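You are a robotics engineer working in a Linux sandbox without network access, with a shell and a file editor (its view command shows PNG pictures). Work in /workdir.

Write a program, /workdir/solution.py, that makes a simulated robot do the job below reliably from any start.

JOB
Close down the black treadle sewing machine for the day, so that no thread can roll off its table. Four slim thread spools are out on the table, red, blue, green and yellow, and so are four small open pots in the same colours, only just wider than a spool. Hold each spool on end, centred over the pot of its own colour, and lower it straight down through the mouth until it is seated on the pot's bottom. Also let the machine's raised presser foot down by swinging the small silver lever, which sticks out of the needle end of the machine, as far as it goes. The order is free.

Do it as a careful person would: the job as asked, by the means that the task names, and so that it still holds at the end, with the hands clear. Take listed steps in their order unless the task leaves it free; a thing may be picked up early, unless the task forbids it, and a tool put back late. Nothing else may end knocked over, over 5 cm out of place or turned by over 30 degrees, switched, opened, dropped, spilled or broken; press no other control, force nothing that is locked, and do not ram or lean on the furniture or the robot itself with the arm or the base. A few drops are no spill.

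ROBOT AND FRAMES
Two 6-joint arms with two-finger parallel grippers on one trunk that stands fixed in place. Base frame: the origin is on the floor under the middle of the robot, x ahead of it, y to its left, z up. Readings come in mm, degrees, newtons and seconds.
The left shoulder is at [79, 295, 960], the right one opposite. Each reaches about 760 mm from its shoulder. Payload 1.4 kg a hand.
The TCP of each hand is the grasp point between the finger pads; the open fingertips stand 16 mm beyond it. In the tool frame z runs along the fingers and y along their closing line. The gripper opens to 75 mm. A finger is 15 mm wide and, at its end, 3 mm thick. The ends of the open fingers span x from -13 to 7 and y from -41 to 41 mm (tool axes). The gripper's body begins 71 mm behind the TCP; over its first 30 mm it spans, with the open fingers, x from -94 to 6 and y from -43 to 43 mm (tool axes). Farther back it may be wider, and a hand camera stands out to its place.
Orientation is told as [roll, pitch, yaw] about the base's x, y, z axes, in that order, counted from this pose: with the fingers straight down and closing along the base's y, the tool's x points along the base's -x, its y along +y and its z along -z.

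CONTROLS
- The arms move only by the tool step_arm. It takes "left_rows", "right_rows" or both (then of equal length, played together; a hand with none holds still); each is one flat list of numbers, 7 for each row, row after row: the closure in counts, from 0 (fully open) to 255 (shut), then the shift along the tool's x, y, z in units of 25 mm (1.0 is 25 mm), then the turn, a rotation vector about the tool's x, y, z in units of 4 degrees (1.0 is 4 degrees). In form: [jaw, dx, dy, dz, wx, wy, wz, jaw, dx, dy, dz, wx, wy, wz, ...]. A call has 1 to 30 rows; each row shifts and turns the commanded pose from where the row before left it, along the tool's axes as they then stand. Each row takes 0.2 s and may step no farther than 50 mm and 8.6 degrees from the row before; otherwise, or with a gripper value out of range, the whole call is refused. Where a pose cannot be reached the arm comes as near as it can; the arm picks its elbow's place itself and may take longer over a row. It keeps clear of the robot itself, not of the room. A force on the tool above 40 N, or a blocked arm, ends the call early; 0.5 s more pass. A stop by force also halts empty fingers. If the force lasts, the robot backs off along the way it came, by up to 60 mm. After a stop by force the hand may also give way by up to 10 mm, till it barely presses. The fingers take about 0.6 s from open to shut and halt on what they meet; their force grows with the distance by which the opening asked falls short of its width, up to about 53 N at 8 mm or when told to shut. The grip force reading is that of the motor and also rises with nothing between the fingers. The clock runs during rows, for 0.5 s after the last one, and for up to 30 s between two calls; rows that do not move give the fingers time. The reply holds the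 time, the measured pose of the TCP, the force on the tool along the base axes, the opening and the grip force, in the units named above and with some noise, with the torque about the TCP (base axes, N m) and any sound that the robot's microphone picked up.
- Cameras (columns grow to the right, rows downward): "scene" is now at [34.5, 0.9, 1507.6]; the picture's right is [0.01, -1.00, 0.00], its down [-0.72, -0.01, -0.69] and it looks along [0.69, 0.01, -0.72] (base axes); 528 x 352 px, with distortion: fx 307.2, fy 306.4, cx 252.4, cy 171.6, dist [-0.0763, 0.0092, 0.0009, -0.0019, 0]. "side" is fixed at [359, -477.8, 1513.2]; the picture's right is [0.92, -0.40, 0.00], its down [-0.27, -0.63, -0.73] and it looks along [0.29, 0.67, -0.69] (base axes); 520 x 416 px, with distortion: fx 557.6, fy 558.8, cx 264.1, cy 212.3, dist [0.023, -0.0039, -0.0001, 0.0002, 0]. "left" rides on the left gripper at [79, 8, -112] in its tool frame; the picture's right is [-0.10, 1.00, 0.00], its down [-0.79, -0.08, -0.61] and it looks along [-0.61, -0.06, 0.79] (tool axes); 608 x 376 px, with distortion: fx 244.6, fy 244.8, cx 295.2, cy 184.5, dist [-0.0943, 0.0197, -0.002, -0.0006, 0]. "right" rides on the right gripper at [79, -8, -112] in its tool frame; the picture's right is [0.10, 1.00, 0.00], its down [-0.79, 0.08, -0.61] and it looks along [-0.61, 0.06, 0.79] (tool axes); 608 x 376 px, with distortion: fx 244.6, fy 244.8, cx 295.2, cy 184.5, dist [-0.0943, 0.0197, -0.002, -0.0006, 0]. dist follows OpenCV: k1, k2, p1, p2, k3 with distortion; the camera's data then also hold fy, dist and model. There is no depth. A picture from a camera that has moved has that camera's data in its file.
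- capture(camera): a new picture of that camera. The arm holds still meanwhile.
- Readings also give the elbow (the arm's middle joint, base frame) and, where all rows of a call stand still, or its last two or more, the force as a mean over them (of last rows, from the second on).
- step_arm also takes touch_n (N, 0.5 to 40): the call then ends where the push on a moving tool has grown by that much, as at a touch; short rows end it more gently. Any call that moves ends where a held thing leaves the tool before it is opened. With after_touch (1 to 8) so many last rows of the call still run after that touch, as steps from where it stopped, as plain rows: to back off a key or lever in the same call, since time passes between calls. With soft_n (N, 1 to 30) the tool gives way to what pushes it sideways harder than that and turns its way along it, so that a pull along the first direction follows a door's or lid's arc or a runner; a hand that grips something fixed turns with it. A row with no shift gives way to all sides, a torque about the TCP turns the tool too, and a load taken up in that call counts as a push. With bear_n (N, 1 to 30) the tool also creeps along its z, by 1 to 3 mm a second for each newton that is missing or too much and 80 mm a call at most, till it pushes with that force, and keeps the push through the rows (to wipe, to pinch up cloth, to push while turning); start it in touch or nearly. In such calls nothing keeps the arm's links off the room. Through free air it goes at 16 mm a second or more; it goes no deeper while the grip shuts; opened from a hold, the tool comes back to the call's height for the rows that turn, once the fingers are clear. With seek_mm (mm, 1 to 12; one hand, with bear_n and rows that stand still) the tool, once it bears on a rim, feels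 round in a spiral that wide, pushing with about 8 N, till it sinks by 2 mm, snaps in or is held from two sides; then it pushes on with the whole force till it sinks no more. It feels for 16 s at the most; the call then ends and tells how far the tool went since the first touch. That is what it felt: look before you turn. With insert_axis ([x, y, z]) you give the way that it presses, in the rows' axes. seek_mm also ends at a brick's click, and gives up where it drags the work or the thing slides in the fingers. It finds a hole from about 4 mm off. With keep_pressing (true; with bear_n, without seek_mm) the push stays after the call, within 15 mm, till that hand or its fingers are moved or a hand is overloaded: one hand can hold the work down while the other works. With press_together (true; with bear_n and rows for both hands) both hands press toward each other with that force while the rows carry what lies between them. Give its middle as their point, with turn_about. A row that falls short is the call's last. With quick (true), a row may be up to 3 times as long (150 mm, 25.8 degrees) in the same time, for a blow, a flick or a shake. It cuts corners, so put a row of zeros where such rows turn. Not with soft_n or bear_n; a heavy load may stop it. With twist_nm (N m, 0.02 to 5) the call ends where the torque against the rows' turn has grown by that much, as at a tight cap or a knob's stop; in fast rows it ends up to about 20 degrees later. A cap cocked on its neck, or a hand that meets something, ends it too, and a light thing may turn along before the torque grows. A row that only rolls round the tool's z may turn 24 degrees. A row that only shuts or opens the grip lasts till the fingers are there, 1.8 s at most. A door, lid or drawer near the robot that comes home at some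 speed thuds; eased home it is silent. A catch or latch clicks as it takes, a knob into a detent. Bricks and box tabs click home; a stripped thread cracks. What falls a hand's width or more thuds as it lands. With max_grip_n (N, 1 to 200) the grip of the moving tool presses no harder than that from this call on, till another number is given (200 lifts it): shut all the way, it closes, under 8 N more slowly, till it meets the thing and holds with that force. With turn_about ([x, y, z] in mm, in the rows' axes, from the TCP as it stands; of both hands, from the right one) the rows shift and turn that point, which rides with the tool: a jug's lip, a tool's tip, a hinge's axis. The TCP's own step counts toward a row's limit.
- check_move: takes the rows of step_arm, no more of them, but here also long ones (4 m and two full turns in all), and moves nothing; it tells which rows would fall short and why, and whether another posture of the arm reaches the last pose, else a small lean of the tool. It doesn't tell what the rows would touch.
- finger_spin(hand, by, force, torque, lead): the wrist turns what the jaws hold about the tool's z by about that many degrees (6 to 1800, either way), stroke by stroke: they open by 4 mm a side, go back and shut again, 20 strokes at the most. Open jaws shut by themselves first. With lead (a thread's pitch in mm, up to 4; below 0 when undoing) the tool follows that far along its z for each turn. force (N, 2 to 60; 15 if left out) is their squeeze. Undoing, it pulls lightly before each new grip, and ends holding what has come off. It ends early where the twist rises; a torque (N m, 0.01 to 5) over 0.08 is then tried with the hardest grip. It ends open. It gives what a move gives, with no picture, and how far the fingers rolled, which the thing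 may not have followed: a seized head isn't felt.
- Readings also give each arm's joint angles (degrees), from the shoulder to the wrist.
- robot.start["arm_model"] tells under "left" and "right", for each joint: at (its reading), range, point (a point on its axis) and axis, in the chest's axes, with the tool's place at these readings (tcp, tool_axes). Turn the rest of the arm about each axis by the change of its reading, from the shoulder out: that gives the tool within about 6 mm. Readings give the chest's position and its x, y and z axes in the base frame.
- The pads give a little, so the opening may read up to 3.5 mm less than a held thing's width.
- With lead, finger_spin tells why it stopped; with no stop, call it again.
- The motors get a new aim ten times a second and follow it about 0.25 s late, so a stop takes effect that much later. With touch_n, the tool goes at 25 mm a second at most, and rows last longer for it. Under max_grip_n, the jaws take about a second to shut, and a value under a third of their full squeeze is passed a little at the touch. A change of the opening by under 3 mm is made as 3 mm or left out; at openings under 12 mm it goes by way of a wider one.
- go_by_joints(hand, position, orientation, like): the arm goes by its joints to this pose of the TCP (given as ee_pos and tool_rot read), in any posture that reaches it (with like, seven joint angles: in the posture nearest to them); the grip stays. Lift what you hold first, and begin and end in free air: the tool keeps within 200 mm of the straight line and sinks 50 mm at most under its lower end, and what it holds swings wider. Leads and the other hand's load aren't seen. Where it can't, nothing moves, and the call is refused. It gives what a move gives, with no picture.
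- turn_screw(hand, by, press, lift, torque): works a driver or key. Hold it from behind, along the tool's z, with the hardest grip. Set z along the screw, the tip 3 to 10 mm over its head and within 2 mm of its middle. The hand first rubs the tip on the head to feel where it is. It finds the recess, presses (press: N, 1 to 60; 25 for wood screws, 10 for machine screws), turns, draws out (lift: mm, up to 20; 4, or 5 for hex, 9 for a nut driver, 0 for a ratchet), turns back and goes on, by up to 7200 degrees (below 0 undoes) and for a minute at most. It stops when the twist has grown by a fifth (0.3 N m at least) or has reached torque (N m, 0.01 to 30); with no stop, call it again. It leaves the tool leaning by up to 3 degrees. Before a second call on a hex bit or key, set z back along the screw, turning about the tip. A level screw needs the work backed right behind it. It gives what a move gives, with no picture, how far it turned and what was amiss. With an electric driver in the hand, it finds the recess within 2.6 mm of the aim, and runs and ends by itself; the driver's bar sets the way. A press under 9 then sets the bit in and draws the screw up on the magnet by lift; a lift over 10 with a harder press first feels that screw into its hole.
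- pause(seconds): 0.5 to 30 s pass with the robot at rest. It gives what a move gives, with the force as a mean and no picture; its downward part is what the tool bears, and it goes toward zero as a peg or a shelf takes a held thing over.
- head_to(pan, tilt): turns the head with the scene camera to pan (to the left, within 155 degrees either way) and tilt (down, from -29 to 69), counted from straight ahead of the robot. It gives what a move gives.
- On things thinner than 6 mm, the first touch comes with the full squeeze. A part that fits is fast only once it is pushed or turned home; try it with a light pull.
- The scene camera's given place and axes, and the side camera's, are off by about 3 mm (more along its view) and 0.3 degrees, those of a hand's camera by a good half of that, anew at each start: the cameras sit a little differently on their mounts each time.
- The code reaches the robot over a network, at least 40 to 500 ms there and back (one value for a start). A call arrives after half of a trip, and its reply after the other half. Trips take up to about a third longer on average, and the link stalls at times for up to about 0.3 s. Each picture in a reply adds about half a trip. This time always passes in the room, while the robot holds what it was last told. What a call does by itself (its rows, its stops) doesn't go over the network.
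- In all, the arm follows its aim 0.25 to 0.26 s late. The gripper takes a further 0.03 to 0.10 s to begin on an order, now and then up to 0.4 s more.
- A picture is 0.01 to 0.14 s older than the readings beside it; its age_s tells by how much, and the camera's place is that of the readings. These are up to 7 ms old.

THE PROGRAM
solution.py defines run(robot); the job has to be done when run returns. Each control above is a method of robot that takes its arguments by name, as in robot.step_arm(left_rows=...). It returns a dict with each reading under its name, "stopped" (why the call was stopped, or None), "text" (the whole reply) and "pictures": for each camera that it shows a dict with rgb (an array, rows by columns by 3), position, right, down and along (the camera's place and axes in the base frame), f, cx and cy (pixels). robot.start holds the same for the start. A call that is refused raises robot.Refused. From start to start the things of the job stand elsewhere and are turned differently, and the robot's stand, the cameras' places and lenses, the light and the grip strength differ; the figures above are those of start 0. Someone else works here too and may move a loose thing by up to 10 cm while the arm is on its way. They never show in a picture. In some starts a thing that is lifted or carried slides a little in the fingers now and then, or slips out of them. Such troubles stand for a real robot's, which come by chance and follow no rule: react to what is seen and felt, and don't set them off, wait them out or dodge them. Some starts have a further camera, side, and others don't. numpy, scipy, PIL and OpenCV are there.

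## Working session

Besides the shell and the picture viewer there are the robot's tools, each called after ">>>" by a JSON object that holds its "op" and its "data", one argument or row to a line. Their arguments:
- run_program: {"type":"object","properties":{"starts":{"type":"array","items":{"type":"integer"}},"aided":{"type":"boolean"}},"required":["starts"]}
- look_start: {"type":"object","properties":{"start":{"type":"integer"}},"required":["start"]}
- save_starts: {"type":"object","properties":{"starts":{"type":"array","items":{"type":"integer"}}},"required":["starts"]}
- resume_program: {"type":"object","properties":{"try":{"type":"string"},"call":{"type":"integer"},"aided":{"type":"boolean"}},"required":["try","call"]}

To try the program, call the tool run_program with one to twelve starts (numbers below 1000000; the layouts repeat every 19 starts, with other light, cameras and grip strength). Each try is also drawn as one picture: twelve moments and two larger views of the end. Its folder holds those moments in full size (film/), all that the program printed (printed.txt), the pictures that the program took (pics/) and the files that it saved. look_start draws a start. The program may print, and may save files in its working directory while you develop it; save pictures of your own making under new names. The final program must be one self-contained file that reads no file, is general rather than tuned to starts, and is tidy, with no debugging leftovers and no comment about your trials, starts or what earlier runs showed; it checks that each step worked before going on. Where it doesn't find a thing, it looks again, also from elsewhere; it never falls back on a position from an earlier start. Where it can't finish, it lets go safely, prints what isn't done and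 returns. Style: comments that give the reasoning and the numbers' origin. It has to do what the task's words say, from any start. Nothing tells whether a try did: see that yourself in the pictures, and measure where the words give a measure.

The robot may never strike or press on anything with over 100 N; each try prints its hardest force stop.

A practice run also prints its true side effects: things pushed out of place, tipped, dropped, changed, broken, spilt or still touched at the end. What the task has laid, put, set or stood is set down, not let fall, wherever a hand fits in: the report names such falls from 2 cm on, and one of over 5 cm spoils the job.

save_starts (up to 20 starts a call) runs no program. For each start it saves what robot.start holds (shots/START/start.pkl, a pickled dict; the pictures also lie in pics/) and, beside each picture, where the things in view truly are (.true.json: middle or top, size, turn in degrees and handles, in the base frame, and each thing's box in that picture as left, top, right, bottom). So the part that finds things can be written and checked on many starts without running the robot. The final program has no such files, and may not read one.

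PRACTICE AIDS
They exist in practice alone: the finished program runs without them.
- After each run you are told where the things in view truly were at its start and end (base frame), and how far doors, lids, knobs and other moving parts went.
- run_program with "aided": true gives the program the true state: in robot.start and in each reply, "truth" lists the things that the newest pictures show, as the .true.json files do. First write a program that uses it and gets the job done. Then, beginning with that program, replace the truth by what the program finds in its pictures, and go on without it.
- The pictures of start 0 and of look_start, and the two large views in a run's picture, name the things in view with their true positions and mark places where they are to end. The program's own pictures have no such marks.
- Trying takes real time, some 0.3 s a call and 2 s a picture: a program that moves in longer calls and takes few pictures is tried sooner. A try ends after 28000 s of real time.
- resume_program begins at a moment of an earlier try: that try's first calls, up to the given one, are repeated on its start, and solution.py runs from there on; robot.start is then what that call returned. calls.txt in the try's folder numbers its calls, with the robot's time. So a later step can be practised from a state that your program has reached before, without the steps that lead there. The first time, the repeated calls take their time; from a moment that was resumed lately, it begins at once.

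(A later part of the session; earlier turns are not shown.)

```bash
cd /workdir && cat src/c_picture.py src/d_world.py
```

```text
# ---------------------------------------------------------------------------- pictures
def picture_pose(data):
    u, _, vt = np.linalg.svd(np.array([data["right"], data["down"], data["along"]], float).T)
    return frame(data["position"], u @ vt)


def ring_points(rings):
    angles = np.linspace(0, 2 * np.pi, 24, endpoint=False)
    return np.array([[r * np.cos(a), r * np.sin(a), h] for r, h in rings for a in angles])


def probes(radius, heights, arcs):
    """Points on the edge of a round thing's colour as a camera sees it. A row holds the point
    (to the side, to the back, along the axis) and the edge's normal (to the side, upward)."""
    return np.array([[s * radius, 0, h, s, 0] for s in (-1, 1) for h in heights]
                    + [[r * np.cos(a), back * r * np.sin(a), h, up * back * np.cos(a), up * np.sin(a)]
                       for r, h, back, up in arcs for a in np.radians([50, 77, 103, 130])])


SHAPES = {kind: ring_points(rings) for kind, rings in RINGS.items()}
# At its top a spool's colour ends before the pale tube, a pot's behind the mouth.
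PROBES = {"spool": probes(12.2, (9, 17, 25, 33, 41), ((11, 5, -1, -1), (6.5, 53.5, -1, 1))),
          "pot": probes(16.2, (8, 15, 22, 29, 36), ((15.5, 2, -1, -1), (16.4, 38, 1, 1)))}


class Picture:
    """One picture with its lens, and maps of how well each pixel has each colour."""

    def __init__(self, data):
        self.data, self.pose = data, picture_pose(data)
        rgb = np.asarray(data["rgb"], np.float32)
        self.height, self.width = rgb.shape[:2]
        self.rgb = cv2.GaussianBlur(rgb, (0, 0), 0.7)
        self.logs = np.log(self.rgb + 8)
        # Log ratios of red and of blue to green hardly change with light and shade.
        self.hue = self.logs[..., [0, 2]] - self.logs[..., [1]]
        self.maps = {}

    def cast(self, points):
        """The camera's colour cast, from points of the bare table; None if too few show."""
        pixels = self.project(points)[None]
        pale = self.sample(self.logs, pixels)[0].min(axis=1) > 4.3
        if pale.sum() >= 40:
            return np.median(self.sample(self.hue, pixels)[0][pale], axis=0) - TABLE_HUE
        return None

    def balance(self, cast):
        """The limits lie between the cream table, the greys and the things' palest faces."""
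        a, b = np.moveaxis(self.hue - np.float32(cast), 2, 0)
        self.maps = {
            "red": ramp(a, 0.2, 0.4) * ramp(a + b, 0.02, 0.2),
            "blue": ramp(b - a, 0.08, 0.25) * ramp(b, 0.01, 0.1),
            "green": ramp(-a, 0.03, 0.14) * ramp(-b, -0.13, -0.04),
            "yellow": ramp(-b, 0.3, 0.46) * ramp(-a, -0.42, -0.3) * ramp(a, -0.12, -0.02),
            "dark": -self.logs.mean(axis=2),
        }

    def project(self, points):
        """Pixels of points in the camera's frame; those far outside the view go to (-99, -99)."""
        z = np.maximum(points[..., 2], 1.0)
        x, y = points[..., 0] / z, points[..., 1] / z
        r2 = x * x + y * y
        k1, k2, p1, p2, k3 = self.data.get("dist", np.zeros(5))
        gain = 1 + r2 * (k1 + r2 * (k2 + r2 * k3))
        u = self.data["f"] * (x * gain + 2 * p1 * x * y + p2 * (r2 + 2 * x * x)) + self.data["cx"]
        v = (self.data.get("fy", self.data["f"])
             * (y * gain + p1 * (r2 + 2 * y * y) + 2 * p2 * x * y) + self.data["cy"])
        return np.where((r2 < 9)[..., None], np.stack([u, v], -1), -99.0)

    @staticmethod
    def sample(image, pixels, smooth=cv2.INTER_LINEAR):
        """Values at an array (rows, columns, 2) of pixels; zero outside the picture."""
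        return cv2.remap(image, pixels.astype(np.float32), None, smooth)

    def cover(self, points):
        """Mask of the convex hull of points in the camera's frame."""
        mask = np.zeros((self.height, self.width), np.uint8)
        pixels = self.project(points)
        pixels = pixels[pixels[:, 0] != -99]
        if len(pixels) > 2:
            cv2.fillConvexPoly(mask, cv2.convexHull(pixels.round().astype(np.int32)), 1)
        return mask

    def outline(self, pose, kind):
        """Points along the silhouette of a round thing, in its frame, and their normals."""
        points = SHAPES[kind]
        pixels = self.project(apply(pose, points))
        if (pixels[:, 0] == -99).any():
            return np.zeros((0, 3)), np.zeros((0, 2))
        hull = cv2.convexHull(pixels.astype(np.float32), returnPoints=False)[:, 0]
        sides = pixels[np.roll(hull, -1)] - pixels[hull]
        ends = np.r_[0, np.cumsum(np.linalg.norm(sides, axis=1) + 1e-9)]
        along = np.linspace(0, ends[-1], min(120, int(ends[-1] / 1.5) + 1), endpoint=False)
        k = np.searchsorted(ends, along, "right") - 1
        part = ((along - ends[k]) / (ends[k + 1] - ends[k]))[:, None]
        return (points[hull[k]] * (1 - part) + points[np.roll(hull, -1)[k]] * part,
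                unit(sides[k, ::-1] * [1, -1]))

    def curve(self, pose, points, tangents, outward):
        """Normals in the picture of a fixed edge, given by points in the thing's frame."""
        pixels = self.project(apply(pose, points))
        normals = unit(self.project(apply(pose, points + tangents)) - pixels)[:, ::-1] * [1, -1]
        away = self.project(apply(pose, points + outward)) - pixels
        return points, normals * np.sign((normals * away).sum(axis=1))[:, None]

    def edges(self, colour, pixels, normals, reach):
        """Offset along each normal of the sharp edge where the colour ends; nan for none."""
        t = np.arange(-reach - 6, reach + 6.01, 0.5)
        lines = pixels[:, None] + t[None, :, None] * normals[:, None]
        rgb = self.sample(self.rgb, lines, cv2.INTER_CUBIC)
        member = self.sample(self.maps[colour], lines)
        k = np.arange(12, len(t) - 12)
        # A glossy side pales towards its rim, so the colour is sought up to 6 px inside.
        drop = np.clip(np.max([member[:, k - j] for j in (3, 6, 9, 12)], axis=0)
                       - np.mean([member[:, k + j] for j in (3, 4, 5, 6)], axis=0), 0, 1)
        slope = np.zeros(member.shape)
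        slope[:, 1:-1] = np.linalg.norm(rgb[:, 2:] - rgb[:, :-2], axis=2)
        peak = (slope[:, k] >= slope[:, k - 1]) & (slope[:, k] > slope[:, k + 1])
        sharp = np.clip(slope[:, k] - (slope[:, k - 4] + slope[:, k + 4]) / 2, 0, None)
        score = (drop * np.sqrt(sharp) * peak * (slope[:, k] > 4) * (drop > 0.35)
                 * np.exp(-(t[k] / reach) ** 2))
        row, best = np.arange(len(pixels)), k[score.argmax(axis=1)]
        a, b, c = (slope[row, best + j] for j in (-1, 0, 1))
        offset = t[best] + 0.25 * (a - c) / np.minimum(a - 2 * b + c, -1e-6)
        return np.where(score.max(axis=1) > 0, offset, np.nan)

    def match(self, kind, colour, feet, axes, clear):
        """For many guesses of a thing's foot and axis in the camera's frame: by how much more
        the colour lies just inside the silhouette than just outside (1 at best), and the share
        of the silhouette that is in clear view."""
        table = PROBES[kind]
        view = feet + axes * table[:, 2].mean()
        pixel = np.linalg.norm(view, axis=1)[:, None, None] / self.data["f"]
        side = unit(np.cross(axes, view))
        up = unit(np.cross(view, side))
        back = np.cross(side, axes) * np.sign((np.cross(side, axes) * up).sum(axis=1))[:, None]
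        points = feet[:, None] + table[:, :3] @ np.stack([side, back, axes], 1)
        normals = table[:, 3:] @ np.stack([side, up], 1)
        # Blur against the pale table eats into the colour, so the inner margin is the wider.
        inside = self.project(points - normals * np.maximum(2.4, 2.4 * pixel))
        outside = self.project(points + normals * np.maximum(2.0, 1.2 * pixel))
        shown = self.sample(clear, inside) * self.sample(clear, outside)
        gain = self.sample(self.maps[colour], inside) - self.sample(self.maps[colour], outside)
        return (gain * shown).sum(axis=1) / (shown.sum(axis=1) + 2), shown.mean(axis=1)

    def overhead(self, camera, image, xs, ys, z):
        """The image laid out on the level plane at height z, with x along its rows."""
        x, y = np.meshgrid(xs, ys)
        points = np.stack([x, y, np.full(x.shape, z)], -1)
        return self.sample(image, self.project(apply(inverse(camera), points)))


# ---------------------------------------------------------------------------- the estimate
class Thing:
    """A spool, a pot or the machine. Its pose is anchor, then six entries of the state;
    the anchor is in the base frame, or in the camera's frame of the arm that holds it."""

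    def __init__(self, kind, colour, first):
        self.kind, self.colour, self.state = kind, colour, np.arange(first, first + 6)
        self.anchor, self.holder, self.seated = None, None, False
        self.name = "machine" if kind == "machine" else f"{colour} {kind}"


class World:
    """Kalman filter over the errors of the robot's readings and the poses of the things."""

    # Standard deviations, from comparing the joint readings with poses fitted to pictures.
    OFFSET = np.array([0.7, 0.7, 0.7, 1.5, 2.5, 3.0])     # each joint's steady error
    PLAY = np.array([0.1, 0.15, 0.15, 0.3, 0.35, 0.35])   # its backlash and flex,
    PLAY_TRAVEL = np.array([2, 8, 8, 8, 2, 2.0])          # renewed over this much travel
    MOUNT = np.array([2, 2, 2, 0.4, 0.4, 0.4])
    HEAD = np.array([2.5, 2.5, 4, 0.3, 0.3, 0.3])
    STANDING = np.array([1, 1, 0, 0, 0, 0.0])

    def __init__(self, robot, arms):
        self.robot, self.arms = robot, arms
        self.head = np.arange(6)
        self.errors = {"left": np.arange(6, 24).reshape(3, 6),    # offset, play, mount
                       "right": np.arange(24, 42).reshape(3, 6)}
        self.spools = {c: Thing("spool", c, 42 + 6 * k) for k, c in enumerate(COLOURS)}
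        self.pots = {c: Thing("pot", c, 66 + 6 * k) for k, c in enumerate(COLOURS)}
        self.machine = Thing("machine", "dark", 90)
        self.jar = None
        arm = np.r_[self.OFFSET, self.PLAY, self.MOUNT]
        self.x = np.zeros(96)
        self.P = np.diag(np.r_[self.HEAD, arm, arm, np.zeros(54)] ** 2)
        self.last_q = {side: arm.q for side, arm in arms.items()}
        self.random = np.random.default_rng(0)
        self.casts = dict.fromkeys(("scene", *arms), (0, 0))
        self.picture = None

    @property
    def things(self):
        return [t for t in (*self.spools.values(), *self.pots.values()) if t.anchor is not None]

    # ---- poses under a state
    def camera(self, name, x=None):
        x = self.x if x is None else x
        if name == "scene":
            return self.picture.pose @ twist(x[self.head])
        arm, (offset, play, mount) = self.arms[name], x[self.errors[name]]
        return arm.fk(arm.q + offset + play) @ arm.mount @ twist(mount)

    def tool(self, arm):
        """Where the TCP truly is: the fingers are taken to sit rigidly before the camera."""
        return self.camera(arm.side) @ inverse(arm.mount)

    def joints_for(self, arm, pose):
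        """The joint readings at which the TCP truly has this pose."""
        offset, play, mount = self.x[self.errors[arm.side]]
        return arm.ik(pose @ arm.mount @ inverse(arm.mount @ twist(mount))) - offset - play

    def tool_at(self, arm, q):
        offset, play, mount = self.x[self.errors[arm.side]]
        return arm.fk(q + offset + play) @ arm.mount @ twist(mount) @ inverse(arm.mount)

    def pose(self, thing, x=None):
        x = self.x if x is None else x
        pose = thing.anchor @ twist(x[thing.state])
        return self.camera(thing.holder, x) @ pose if thing.holder else pose

    def foot(self, thing):
        return self.pose(thing)[:3, 3]

    def on_table(self, points):
        """Which points lie over the open table before and beside the machine."""
        x, y, _ = apply(inverse(self.pose(self.machine)), points).T
        free = (y < BED_Y[0] - 5) | ((x < BED_X[0] - 5) & (y < 20))
        if self.jar is not None:
            free &= np.linalg.norm((points - self.jar)[:, :2], axis=1) > JAR_R
        return free & (abs(x) < 420) & (y > TABLE_FRONT + 4)

    # ---- changes of the state
    def place(self, thing, pose, spread, holder=None):
        """Start a thing's estimate afresh at this pose in the base frame."""
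        thing.holder = holder
        thing.anchor = inverse(self.camera(holder)) @ pose if holder else pose
        self.x[thing.state] = 0
        self.P[thing.state, :] = self.P[:, thing.state] = 0
        self.loosen(thing, spread)

    def loosen(self, thing, spread):
        self.P[thing.state, thing.state] += np.asarray(spread, float) ** 2

    def attach(self, thing, side):
        """Let a thing ride with a hand, keeping what is known of its pose. Its y axis is
        turned along the closing line, so that its ways of sliding are entries of the state."""
        self.follow_arms()
        pose = self.pose(thing)
        y = pose[:3, :3].T @ self.tool(self.arms[side])[:3, 1]
        spin = twist(np.r_[0, 0, 0, 0, 0, np.degrees(np.arctan2(-y[0], y[1]))])
        anchor = inverse(self.camera(side)) @ pose @ spin

        def in_hand(x):
            return untwist(inverse(self.camera(side, x) @ anchor) @ self.pose(thing, x) @ spin)

        change = np.eye(len(self.x))
        change[thing.state] = jacobian(in_hand, self.x, self.columns(side, [thing]))[1]
        self.P = change @ self.P @ change.T
        self.x[thing.state] = 0
        thing.anchor, thing.holder = anchor, side

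    def follow_arms(self):
        for side, arm in self.arms.items():
            keep = np.exp(-abs(arm.q - self.last_q[side]) / self.PLAY_TRAVEL)
            play = self.errors[side][1]
            self.x[play] *= keep
            self.P[play, :] *= keep[:, None]
            self.P[:, play] *= keep
            self.P[play, play] += (1 - keep ** 2) * self.PLAY ** 2
            self.last_q[side] = arm.q

    def columns(self, name, things):
        """The entries of the state that bear on this camera's view of these things."""
        sides = {name, *(t.holder for t in things)} & set(self.arms)
        parts = ([self.head] * (name == "scene") + [self.errors[s].ravel() for s in sides]
                 + [t.state for t in things])
        return [k for k in np.concatenate(parts) if self.P[k, k] > 0]

    # ---- looking
    def capture(self, name):
        self.name = name
        self.picture = Picture(self.robot.capture(camera=name)["pictures"][name])
        self.follow_arms()
        if self.machine.anchor is not None:
            cast = self.picture.cast(apply(self.seen_from(self.machine), BARE_TABLE))
            self.casts[name] = self.casts[name] if cast is None else cast
        self.picture.balance(self.casts[name])
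        self.blocked = np.zeros((self.picture.height, self.picture.width), np.uint8)
        for side, arm in self.arms.items():
            view = inverse(self.camera(name)) @ self.tool(arm)
            for part, points in hand_points(side, arm.opening).items():
                if side != name or part in ("finger", "other finger", "body"):
                    self.blocked |= self.picture.cover(apply(view, points))

    def seen_from(self, thing, x=None):
        return inverse(self.camera(self.name, x)) @ self.pose(thing, x)

    def clear_views(self, x):
        """For each thing, the pixels where neither a hand nor another thing spoils its edge."""
        poses = {t: self.seen_from(t, x) for t in self.things}
        covers = {t: self.picture.cover(apply(p, SHAPES[t.kind])) for t, p in poses.items()}
        far = {t: np.linalg.norm(apply(p, 25 * UP)) for t, p in poses.items()}
        views = {}
        for thing in (*self.spools.values(), *self.pots.values(), self.machine):
            hidden = self.blocked * (thing.holder != self.name)
            for other, cover in covers.items():
                if other is not thing and (far[other] < far.get(thing, np.inf)
                                           or other.colour == thing.colour):
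                    hidden = hidden | cover
            hidden = cv2.dilate(hidden.astype(np.uint8), np.ones((5, 5), np.uint8))
            hidden[:4], hidden[-4:], hidden[:, :4], hidden[:, -4:] = 1, 1, 1, 1
            views[thing] = 1 - hidden.astype(np.float32)
        return views

    def contours(self, thing, pose, clear):
        """The edges to look for: (map, points in the thing's frame, normals in the picture)."""
        picture, found = self.picture, []
        if thing.kind == "machine":  # the front and the left edge of the black bed
            for ends, along, out in (
                    ([[BED_X[0] + 5, BED_Y[0], 1], [230, BED_Y[0], 1]], [1, 0, 0], [0, -1, 0]),
                    ([[BED_X[0], BED_Y[0] + 5, 1], [BED_X[0], -10, 1]], [0, 1, 0], [-1, 0, 0])):
                found.append(("dark", *picture.curve(pose, np.linspace(*ends, 40), along, out)))
        else:
            found.append((thing.colour, *picture.outline(pose, thing.kind)))
        eye = inverse(pose)[:3, 3]
        if thing.kind == "spool":  # the pale tube breaks the coloured outline
            clear = clear * (1 - cv2.dilate(picture.cover(apply(pose, SHAPES["core"])),
                                            np.ones((3, 3), np.uint8)))
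        if thing.kind == "pot" and self.name != "scene" and eye[2] - POT_H > 0.2 * np.hypot(*eye[:2]):
            angles = np.arctan2(eye[1], eye[0]) + np.linspace(-1, 1, 20)  # the mouth's near edge
            out = np.stack([np.cos(angles), np.sin(angles), 0 * angles], 1)
            found.append(("dark", *picture.curve(pose, MOUTH_R * out + POT_H * UP,
                                                 np.cross(UP, out), out)))
        for colour, points, normals in found:
            if len(points):
                pixels = picture.project(apply(pose, points))
                shown = picture.sample(clear, pixels[None])[0] > 0.5
                if shown.sum() >= 5:
                    yield colour, points[shown], normals[shown], pixels[shown]

    def fit(self, things, x, reaches):
        """Iterated update by the things' edges, beginning at x. Returns the new state, its
        covariance, and for each thing in view the counts of edge points (fitting, sought)."""
        picture, views = self.picture, self.clear_views(x)
        for reach in reaches:
            H, gradient, counts = np.zeros(self.P.shape), np.zeros(len(x)), {}
            for thing in things:
                pose = self.seen_from(thing, x)
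                parts = [(points, normals, pixels, picture.edges(colour, pixels, normals, reach))
                         for colour, points, normals, pixels
                         in self.contours(thing, pose, views[thing])]
                if not parts:
                    continue
                points, normals, pixels, offsets = (np.concatenate(p) for p in zip(*parts))
                counts[thing] = (int((abs(offsets) < 1.5).sum()), len(offsets))
                if np.isfinite(offsets).sum() < max(5, 0.25 * len(offsets)):
                    continue
                weights = np.nan_to_num(1 / (1 + (offsets / (0.35 * reach)) ** 2)) / 0.8 ** 2
                by_pose = jacobian(lambda v: (picture.project(apply(pose @ twist(v), points))
                                              * normals).sum(axis=1), np.zeros(6), range(6))[1]
                by_state = jacobian(lambda y: untwist(inverse(pose) @ self.seen_from(thing, y)),
                                    x, self.columns(self.name, [thing]))[1]
                # Errors that a whole outline shares: a shift and a swelling by gloss and blur,
                # a width that depends on how its facets are turned, and a little of its size.
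                eye = inverse(pose)[:3, 3]
                radial = (by_pose[:, :2] * points[:, :2]).sum(axis=1)
                shared = np.column_stack([0.25 * normals, np.full(len(points), 0.3),
                                          0.015 * radial * (thing.kind != "machine"),
                                          0.003 * by_pose[:, :3] @ eye])
                weighted = shared * weights[:, None]
                W = np.diag(weights) - weighted @ np.linalg.solve(
                    shared.T @ weighted + np.eye(shared.shape[1]), weighted.T)
                H += by_state.T @ (by_pose.T @ W @ by_pose) @ by_state
                gradient += by_state.T @ (by_pose.T @ W @ np.nan_to_num(offsets))
            P = np.linalg.solve(np.eye(len(x)) + self.P @ H, self.P)
            x = self.x + P @ (H @ (x - self.x) + gradient)
        return x, (P + P.T) / 2, counts

    def aim(self, things):
        """The state whose hand camera lays the things best over their colours: a random search
        within the camera's uncertainty, for where that is too wide for the search for edges."""
        camera = self.camera(self.name)
        _, J = jacobian(lambda x: untwist(inverse(camera) @ self.camera(self.name, x)),
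                        self.x, self.columns(self.name, []))
        spread = J @ self.P @ J.T
        root, best = np.linalg.cholesky(spread), np.zeros(6)
        if np.trace(spread[3:, 3:]) < 1.5 ** 2:
            return self.x
        whole = np.ones((self.picture.height, self.picture.width), np.float32)
        for width, count in ((1.3, 3000), (0.4, 600), (0.15, 400)):
            guesses = best + width * self.random.standard_normal((count, 6))
            guesses[0] = best
            moves = np.array([inverse(twist(root @ g)) for g in guesses])
            total = -0.02 * (guesses ** 2).sum(axis=1)
            for thing in things:
                poses = moves @ self.seen_from(thing)
                total += self.picture.match(thing.kind, thing.colour, poses[:, :3, 3],
                                            poses[:, :3, 2], whole)[0]
            best = guesses[total.argmax()]
        return self.x + self.P @ J.T @ np.linalg.solve(spread, root @ best)

    def best_of(self, thing, poses, clear, x=None):
        """Scores of guesses at a thing's pose in the base frame."""
        poses = inverse(self.camera(self.name, x)) @ poses
        score, shown = self.picture.match(thing.kind, thing.colour, poses[:, :3, 3],
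                                          poses[:, :3, 2], clear)
        return score * (shown > 0.3)

    @staticmethod
    def grid(centre, half, step):
        """Upright poses on a square grid round a point."""
        ticks = np.arange(-half, half + step / 2, step)
        poses = np.tile(frame(centre), (len(ticks) ** 2, 1, 1))
        poses[:, :2, 3] += list(itertools.product(ticks, ticks))
        return poses

    def refit(self, thing, x, pose, spread):
        """Fit one thing alone from this pose, with the camera as x has it, and change nothing.
        Returns the share of its edge points that fit, and its pose."""
        kept = self.x, self.P, thing.anchor
        self.x, self.P = x.copy(), np.zeros(self.P.shape)
        self.place(thing, pose, spread, thing.holder)
        fitted, _, counts = self.fit([thing], self.x, (8, 5, 3, 2))
        pose, (good, sought) = self.pose(thing, fitted), counts.get(thing, (0, 0))
        self.x, self.P, thing.anchor = kept
        return good / max(sought, 25), pose

    def recheck(self, thing, x, clear, share):
        """Do a thing's edges fit plainly better somewhere else? Then start it afresh there."""
        pose = self.pose(thing, x)
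        if thing.holder:  # it may slide along itself, or swing about the grip near its top
            grip = frame((SPOOL_H - 10) * UP)
            guesses = np.array([pose @ grip @ twist([ahead, 0, up, 0, swing, 0]) @ inverse(grip)
                                for ahead in (-6, -3, 0, 3, 6) for up in range(-16, 9, 2)
                                for swing in range(-24, 25, 4)])
            spread = [2.5, 1, 3, 1.5, 5, 0]
        else:
            guesses = self.grid(pose[:3, 3], 120 if share < 0.45 else 21, 3)
            guesses = guesses[self.on_table(guesses[:, :3, 3]) | (share >= 0.45)]
            spread = 5 * self.STANDING
        scores = self.best_of(thing, np.r_[[pose], guesses], clear, x)[1:]
        starts = [pose] + [guesses[k] for k in np.argsort(scores)[-1:] if scores[k] > 0.5]
        better, best = max((self.refit(thing, x, start, spread) for start in starts),
                           key=lambda fit: fit[0])
        if better < max(0.65, share + 0.15):
            return False
        if thing.holder:
            best = self.camera(thing.holder) @ inverse(self.camera(thing.holder, x)) @ best
        self.place(thing, best, spread, thing.holder)
        x[thing.state] = 0
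        return True

    def look(self, name):
        """Take a picture and correct the estimate. Returns the things that were seen and those
        that were in clear view but not there."""
        self.capture(name)
        for thing in self.things:  # a held spool may creep; the rest only sway on their facets
            self.loosen(thing, [0.1, 0.05, 0.4, 0.1, 0.4, 0] if thing.holder
                        else 0.05 * self.STANDING)
        standing = [t for t in self.things if not t.holder]
        x = self.x if name == "scene" else self.aim(standing)
        things = self.things + [self.machine] * (self.machine.anchor is not None)
        x, P, counts = self.fit(things, x, (9, 6, 4, 2.5, 2))
        views = self.clear_views(x)
        self.moved = [t for t, (good, sought) in counts.items()
                      if t is not self.machine and not t.seated and sought >= 18
                      and good < 0.8 * sought and self.recheck(t, x, views[t], good / sought)]
        if self.moved:
            x, P, counts = self.fit(things, x, (7, 5, 3.5, 2.5, 2))
        seen = {t for t, (good, sought) in counts.items() if good >= max(8, 0.45 * sought)}
        missing = {t for t, (good, sought) in counts.items() if sought >= 25 and good < 0.3 * sought}
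        if missing:  # stray edges near a thing that is not there must not bend the estimate
            x, P, _ = self.fit([t for t in things if t not in missing], x, (4, 2.5, 2))
        self.x, self.P, self.counts = x, P, counts
        return seen, missing
```

```bash
cd /workdir && cat src/e_survey.py src/f_plan.py
```

```text
# ---------------------------------------------------------------------------- the survey
def find_machine(world):
    """Pose of the machine in the head's picture, or None: a black bed edged with two rows of
    gold diamonds, with pale table before it and at its needle end."""
    picture, step = world.picture, 4.0
    xs, ys = np.arange(100, 1500, step), np.arange(-900, 900, step)
    light = -picture.maps["dark"] + np.percentile(picture.maps["dark"], 10)
    gold = picture.maps["yellow"]
    black, pale = ramp(-light, 0.6, 1.1) * (1 - gold), ramp(light, -0.8, -0.4)
    layers = [picture.overhead(world.camera("scene"), layer.astype(np.float32), xs, ys,
                               TABLE + BED_H) for layer in (black, pale, gold)]
    half = 400
    x, y = np.meshgrid(*[np.arange(-half, half + 1, step)] * 2)
    best = (0.0, None)
    for yaw in range(-180, 1, 3):  # its front faces the robot
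        axes = turn([0, 0, yaw])
        u, w = x * axes[0, 0] + y * axes[1, 0], x * axes[0, 1] + y * axes[1, 1]

        def patch(us, ws):
            inside = ((u > us[0]) & (u < us[1]) & (w > ws[0]) & (w < ws[1])).astype(np.float32)
            return inside / inside.sum()

        rows = sum(patch((-15, 335), (row - 4, row + 4)) for row in GOLD_ROWS_Y)
        beside = sum(patch((-15, 335), (row - 18, row - 10)) for row in GOLD_ROWS_Y)
        inner = patch((BED_X[0], 0), (-95, 0)) + patch((0, 330), (-95, -60))
        outer = (patch((BED_X[0] - 25, BED_X[0] - 3), (BED_Y[0], -20))
                 + patch((BED_X[0], 240), (BED_Y[0] - 22, BED_Y[0] - 3)))
        score = sum(cv2.matchTemplate(layer, model, cv2.TM_CCORR) for layer, model
                    in zip(layers, ((inner - outer) / 4, (outer - inner) / 4, (rows - beside) / 2)))
        row, column = np.unravel_index(score.argmax(), score.shape)
        if score.max() > best[0]:
            best = (score.max(), frame([xs[column] + half, ys[row] + half, TABLE], axes))
    return best[1] if best[0] > 0.82 else None


def find_jar(world):
    """Foot of the tall clear jar, or None. It shows by its mouth, a thin bright ring."""
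    picture, step = world.picture, 2.0
    xs, ys = np.arange(200, 1200, step), np.arange(-750, 750, step)
    light = picture.overhead(world.camera("scene"), -picture.maps["dark"], xs, ys, TABLE + JAR_H)
    light = cv2.GaussianBlur(light, (0, 0), 0.8)
    votes = np.zeros(light.shape, np.float32)
    angles = np.linspace(0, 2 * np.pi, 32, endpoint=False)
    for angle in angles:
        def at(radius):
            move = np.float32([[1, 0, -radius * np.cos(angle) / step],
                               [0, 1, -radius * np.sin(angle) / step]])
            return cv2.warpAffine(light, move, light.shape[::-1])
        votes += ramp(at(JAR_MOUTH_R) - np.maximum(at(JAR_MOUTH_R - 8), at(JAR_MOUTH_R + 8)),
                      0, 0.1) / len(angles)
    row, column = np.unravel_index(votes.argmax(), votes.shape)
    return np.array([xs[column], ys[row], TABLE]) if votes.max() > 0.45 else None


def find_standing(world, thing):
    """Score and pose of the likeliest place of a spool or pot that stands on the table.
    The things themselves score 0.6 to 0.9, look-alikes under 0.5."""
    picture, view = world.picture, inverse(world.camera(world.name))

    def at(name, feet, height):
        pixels = picture.project(apply(view, feet + height * UP))
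        return np.concatenate([picture.sample(picture.maps[name], part[None])[0]
                               for part in np.array_split(pixels, 10)])

    poses = world.grid([620, 0, TABLE], 440, 2.5)
    poses = poses[world.on_table(poses[:, :3, 3])]
    poses = poses[at(thing.colour, poses[:, :3, 3], 22) > 0.3][:30000]
    if world.jar is not None:  # it holds coloured thread, which seems to stand behind it
        eye = inverse(view)[:3, 3]
        rays, jar = (poses[:, :3, 3] - eye)[:, :2], (world.jar - eye)[:2]
        nearest = np.clip(rays @ jar / (rays ** 2).sum(axis=1), 0, 1)[:, None] * rays
        poses = poses[np.linalg.norm(nearest - jar, axis=1) > JAR_R]
    if len(poses) < 10:
        return 0, None
    scores = world.best_of(thing, poses, world.clear_views(world.x)[thing])
    # From above, a spool shows an even side and its pale tube, a pot its dark inside.
    wall, upper, mouth, top = (at("dark", poses[:, :3, 3], h) for h in (2, 28, POT_H, SPOOL_H))
    if thing.kind == "spool":
        likeness = ramp(upper - top, 0, 0.35) * ramp(wall - upper, -0.45, -0.15)
    else:
        likeness = ramp(mouth - wall, -0.35, 0)
    scores = scores * (0.3 + 0.7 * likeness)
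    return scores.max(), poses[scores.argmax()]


def find_things(world):
    """Find in the newest picture what has no place yet. A pot may pass for its spool and the
    other way round, so both orders of finding them are tried."""
    for colour in COLOURS:
        wanted = [t for t in (world.pots[colour], world.spools[colour]) if t.anchor is None]
        tried = []
        for order in itertools.permutations(wanted):
            found = []
            for thing in order:
                score, pose = find_standing(world, thing)
                if score > 0.52:
                    world.place(thing, pose, 0)
                    found.append((score, thing, pose))
            tried.append(found)
            for thing in order:
                thing.anchor = None
        for _, thing, pose in max(tried, key=lambda found: sum(f[0] for f in found)):
            world.place(thing, pose, 7 * World.STANDING)


# ---------------------------------------------------------------------------- planning
OPEN = 44.0        # jaws round a spool: 10 mm to spare on each side
GRIP_DEPTH = 18.0  # a seated spool stands 22 mm out of its pot; the fingers take 18 of them
LEVER_OPEN = 29.0  # jaws round the lever's paddle; wider ones would meet the tension knob
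PITCHES = (30, 35, 40, 45, 50, 55, 60, 64)  # raised fingers reach farther, but lower the camera


def holding(foot, yaw, pitch):
    """Pose of the TCP that has an upright spool, standing on this point, by its top."""
    axes = hand_axes(yaw, pitch)
    ahead = unit(axes[:, 2] * [1, 1, 0])
    # The pads touch the spool along a line, which is longest near their lowest corner.
    corner = foot + (SPOOL_H - GRIP_DEPTH) * UP + ahead * np.interp(pitch, (30, 60), (1, 4))
    return frame(corner - axes @ [7, 0, 16], axes)


def bearing(start, end):
    return np.degrees(np.arctan2(end[1] - start[1], end[0] - start[0]))


def hull(arm, opening=None):
    return np.vstack(list(hand_points(arm.side, opening or arm.opening).values()))


def column_gap(points, foot, radius, height):
    """Least distance of points from an upright cylinder; negative inside it."""
    out = np.linalg.norm(points[:, :2] - foot[:2], axis=1) - radius
    up = points[:, 2] - foot[2] - height
    return np.where((out > 0) & (up > 0), np.hypot(out, up), np.maximum(out, up)).min()


def thing_gap(world, points, thing):
    size = (SPOOL_R, SPOOL_H) if thing.kind == "spool" else (POT_R, POT_H)
    return column_gap(points, world.foot(thing), *size)


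def fixed_gap(world, points, boxes=MACHINE_BOXES):
    """Least distance of points from the table, the machine and the jar."""
    local = apply(inverse(world.pose(world.machine)), points)[:, None]
    beyond = np.maximum(boxes[:, 0] - local, local - boxes[:, 1])
    gaps = [points[:, 2].min() - TABLE,
            (np.linalg.norm(beyond.clip(0), axis=2) + beyond.max(axis=2).clip(None, 0)).min()]
    if world.jar is not None:
        gaps.append(column_gap(points, world.jar, JAR_R, JAR_H))
    return min(gaps)


def gap(world, points, but=(), boxes=MACHINE_BOXES):
    return min([fixed_gap(world, points, boxes)]
               + [thing_gap(world, points, t) for t in world.things
                  if t not in but and not t.holder])


def hand_gap(points, others):
    """Distance between two hands, less what lies between their points."""
    return np.linalg.norm(points[::3, None] - others[::3], axis=2).min() - 25


def sight_line(pose, arm, foot):
    return np.linspace(apply(pose, LENS[arm.side]), foot + 12 * UP, 16)[:-2]


def want(value, enough, scale):
    """Cost of falling short."""
    return (np.clip(enough - value, 0, None) / scale) ** 2


def stances(world, arm, thing, pitches=PITCHES):
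    """The ways to hold a spool at this spool's or pot's place, as (pitch, yaw, cost, and the
    further cost that comes from each other spool, each pot, and each pot once it is filled)."""
    foot, body, found = world.foot(thing), hull(arm, OPEN), []
    others = [(t, False, world.foot(t), *((SPOOL_R, SPOOL_H) if t.kind == "spool"
                                         else (POT_R, POT_H)))
              for t in world.things if not t.holder]
    others += [(t, True, world.foot(t), SPOOL_R, SPOOL_H + POT_FLOOR)
               for t in world.things if t.kind == "pot"]
    for pitch, aside in itertools.product(pitches, range(-48, 49, 6)):
        pose = holding(foot, bearing(arm.base, foot) + aside, pitch)
        slack = min(arm.slack(world.joints_for(arm, shifted(pose, h * UP))) for h in (0, 80))
        if slack < 1:
            continue
        points, line = apply(pose, body), sight_line(pose, arm, foot)
        room = fixed_gap(world, np.vstack([points, points + 45 * UP, points + 90 * UP]))
        cost = pitch / 10 + abs(aside) / 30 + want(slack, 10, 4) + crowding(room - 3)
        extra = {(t, filled): crowding(column_gap(points, *shape))
                 + min(2, want(column_gap(line, *shape), 12, 12))
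                 for t, filled, *shape in others if t is not thing}
        found.append((pitch, bearing(arm.base, foot) + aside, cost, extra))
    return found


def crowding(room):
    return want(room, 22, 5) + 100 * (room < 3)


def cheapest(world, options, colour, filled):
    """For each pitch the best of the stances, as (cost, yaw), once these colours are done."""
    best = {}
    for pitch, yaw, cost, extra in options:
        for (other, as_filled), more in extra.items():
            if other.kind == "spool":
                cost += more * (other.colour not in filled and other.colour != colour)
            else:
                cost += more * (not as_filled or other.colour in filled)
        best[pitch] = min(best.get(pitch, (np.inf,)), (cost, yaw))
    return best


def plan(world, colours):
    """Choose the order in which the hands have most room, and return its first step:
    (colour, arm, pitch, yaw at the spool, yaw at the pot). The pitch stays the same from the
    table to the pot, so that the spool stays upright."""
    options = {(t, arm): stances(world, arm, t) for c in colours
               for t in (world.spools[c], world.pots[c]) for arm in world.arms.values()}
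    done = frozenset(c for c in COLOURS if world.spools[c].seated)

    @functools.cache
    def step(colour, filled):
        ways = [(1000, None)]
        for arm in world.arms.values():
            take, put = (cheapest(world, options[t, arm], colour, filled)
                         for t in (world.spools[colour], world.pots[colour]))
            ways += [(take[p][0] + put[p][0], (colour, arm, p, take[p][1], put[p][1]))
                     for p in take if p in put]
        return min(ways, key=lambda way: way[0])

    order = min(itertools.permutations(colours), key=lambda order: sum(
        step(c, done | frozenset(order[:k]))[0] * (1 - 0.01 * k) for k, c in enumerate(order)))
    cost, first = step(order[0], done)
    if cost > 100:
        raise Trouble(f"no hand has the reach and the room for the {order[0]} spool and pot")
    return first


def lookout(world, arm, spots, busy):
    """Pose from which this hand's camera watches the spots across the view of the other hand,
    which works at the poses `busy`. A single camera tells distance poorly."""
    other = arm.partner
    work = np.vstack([apply(shifted(p, h * UP), hull(other, OPEN)) for p in busy for h in (0, 90)])
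    body, middle, ways = hull(arm, 75), np.mean(spots, axis=0), []
    for away, aside, pitch, height in itertools.product(
            (280, 330, 390, 460), range(-45, 46, 15), (30, 45), (170, 230)):
        yaw = bearing(arm.base, middle) + aside
        axes = hand_axes(yaw, pitch)
        lens = middle - away * unit(axes[:, 2] * [1, 1, 0]) + height * UP
        pose = frame(lens - axes @ LENS[arm.side], axes)
        if arm.slack(world.joints_for(arm, pose)) < 6:
            continue
        points = apply(pose, body)
        across = min(abs(np.cross(axes[:, 1], p[:3, 1])[2]) for p in busy)
        cost = (away / 100 + height / 150 + want(across, 1, 0.3)
                + crowding((gap(world, points) - 15) / 2) + crowding((hand_gap(points, work) - 40) / 3))
        for spot in spots:
            line = sight_line(pose, arm, spot)
            near = [t for t in world.things if np.linalg.norm((world.foot(t) - spot)[:2]) < 10]
            cost += min(3, want(gap(world, line + 10 * UP, near), 15, 8))
        ways.append((cost, pose))
    cost, pose = min(ways, key=lambda way: way[0], default=(np.inf, None))
    return pose if cost < 100 else None


def paddle(world, angle):
    """Pose of the paddle's middle when the lever is swung down by this angle."""
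    return world.pose(world.machine) @ frame(PIVOT, turn([angle, 0, 0])) @ frame(PADDLE)


def pinching(world, stance, angle):
    """Pose of the TCP that holds the paddle across its width, and the sine of the angle by which
    the pads lie askew on it. The fingers keep their direction, so the paddle pivots between
    them; the closing line may slant across the paddle, which lets them come from the side."""
    fingers, slant = stance
    middle = paddle(world, angle)
    across = middle[:3, :3] @ turn([0, slant, 0])[:, 0]
    y = unit(across - (across @ fingers) * fingers)
    y *= -np.sign(np.cross(y, fingers)[2])  # the camera hangs below the hand
    axes = np.array([np.cross(y, fingers), y, fingers]).T
    return frame(apply(middle, np.array([-1, -3.0, 0])) - axes @ [-1, 0, 10], axes), abs(across @ fingers)


def drawn_back(pose):
    return shifted(pose, -70 * pose[:3, 2])


def lever_stance(world):
    """The arm and the stance with the most reach and room for swinging the lever."""
    spot, ways = paddle(world, LEVER_SWING)[:3, 3], [(100, None, None)]
    for arm in world.arms.values():
        wide, narrow = hull(arm, LEVER_OPEN), hull(arm, 18)
        for aside, pitch, slant in itertools.product(range(-42, 43, 7), range(40, 86, 5),
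                                                     range(-48, 49, 8)):
            stance = hand_axes(bearing(arm.base, spot) + aside, pitch)[:, 2], slant
            poses, askew = zip(*(pinching(world, stance, LEVER_SWING * t) for t in (1, 0.5, 0)))
            if max(askew) > 0.4:
                continue
            ends = (poses[0], poses[2], drawn_back(poses[0]), drawn_back(poses[2]))
            slack = min(arm.slack(world.joints_for(arm, pose)) for pose in ends)
            if slack < 2:
                continue
            points = np.vstack([apply(pose, wide) for pose in ends] + [apply(poses[1], narrow)])
            room = min(thing_gap(world, points, t) for t in world.things)
            ways.append((crowding(room) + want(fixed_gap(world, points, MACHINE_BOXES[:-1]), 8, 1.5)
                         + want(slack, 16, 6) + (askew[0] / 0.1) ** 2 + (askew[2] / 0.15) ** 2
                         + (slant / 30) ** 2, arm, stance))
    _, arm, stance = min(ways, key=lambda way: way[0])
    if arm is None:
        raise Trouble("no hand has the reach and the room for the lever")
    return arm, stance


def eased(rows):
    """Shares of a way that start and end softly, for the soft joints would swing."""
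    return (1 - np.cos(np.linspace(0, np.pi, int(1.6 * rows) + 3)[1:])) / 2


def joint_line(arm, start, end, pace):
    """Joint angles from start to end, at most `pace` mm or so a row."""
    change = untwist(inverse(arm.fk(start)) @ arm.fk(end))
    rows = max(np.linalg.norm(change[:3]) / pace, abs(end - start).max() * 7 / pace)
    return list(start + eased(rows)[:, None] * (end - start))


def straight_line(world, arm, goal, pace):
    """Joint angles that take the TCP to a pose near by along a straight line."""
    here = world.tool(arm)
    shift, spin = goal[:3, 3] - here[:3, 3], untwist(inverse(here) @ goal)[3:]
    rows = max(np.linalg.norm(shift), 5 * np.linalg.norm(spin)) / pace
    return [world.joints_for(arm, frame(here[:3, 3] + t * shift, here[:3, :3] @ turn(t * spin)))
            for t in eased(rows)]


def route(world, arm, goal):
    """Joint angles that take the hand, and what it holds, to a pose: straight if that leaves
    room, else by way of places that are higher and nearer to the shoulder."""
    other = arm.partner
    body, beside, pace = hull(arm), apply(world.tool(other), hull(other)), 25
    for spool in world.spools.values():
        if spool.holder == arm.side:
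            in_hand = inverse(world.tool(arm)) @ world.pose(spool)
            body, pace = np.vstack([body, apply(in_hand, SHAPES["spool"])]), 14

    def room(q):
        points = apply(world.tool_at(arm, q), body)
        return min(gap(world, points), hand_gap(points, beside))

    def aloft(pose, back, height):
        ahead = unit(pose[:3, 2] * [1, 1, 0])
        return shifted(pose, max(0, height - pose[2, 3]) * UP - back * ahead)

    here, ways = world.tool(arm), []
    enough = min(30, room(arm.q) - 1, room(world.joints_for(arm, goal)) - 1)
    for steps in ([], [(0, 900)], [(0, 900), (100, 940)], [(60, 0), (160, 960)],
                  [(0, 900), (150, 960), (200, 1080)]):
        poses = [aloft(here, *s) for s in steps] + [aloft(goal, *s) for s in steps[::-1]] + [goal]
        knots = [arm.q] + [world.joints_for(arm, p) for p in poses]
        if min(arm.slack(q) for q in knots[1:]) > -3:
            path = sum((joint_line(arm, a, b, pace) for a, b in zip(knots, knots[1:])), [])
            ways.append((min(min(map(room, path)), enough), path))
            if ways[-1][0] == enough:
                break
    least, path = max(ways, key=lambda way: way[0], default=(-np.inf, None))
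    if least < min(5, enough):
        raise Trouble(f"the {arm.side} hand has no free way")
    return path
```

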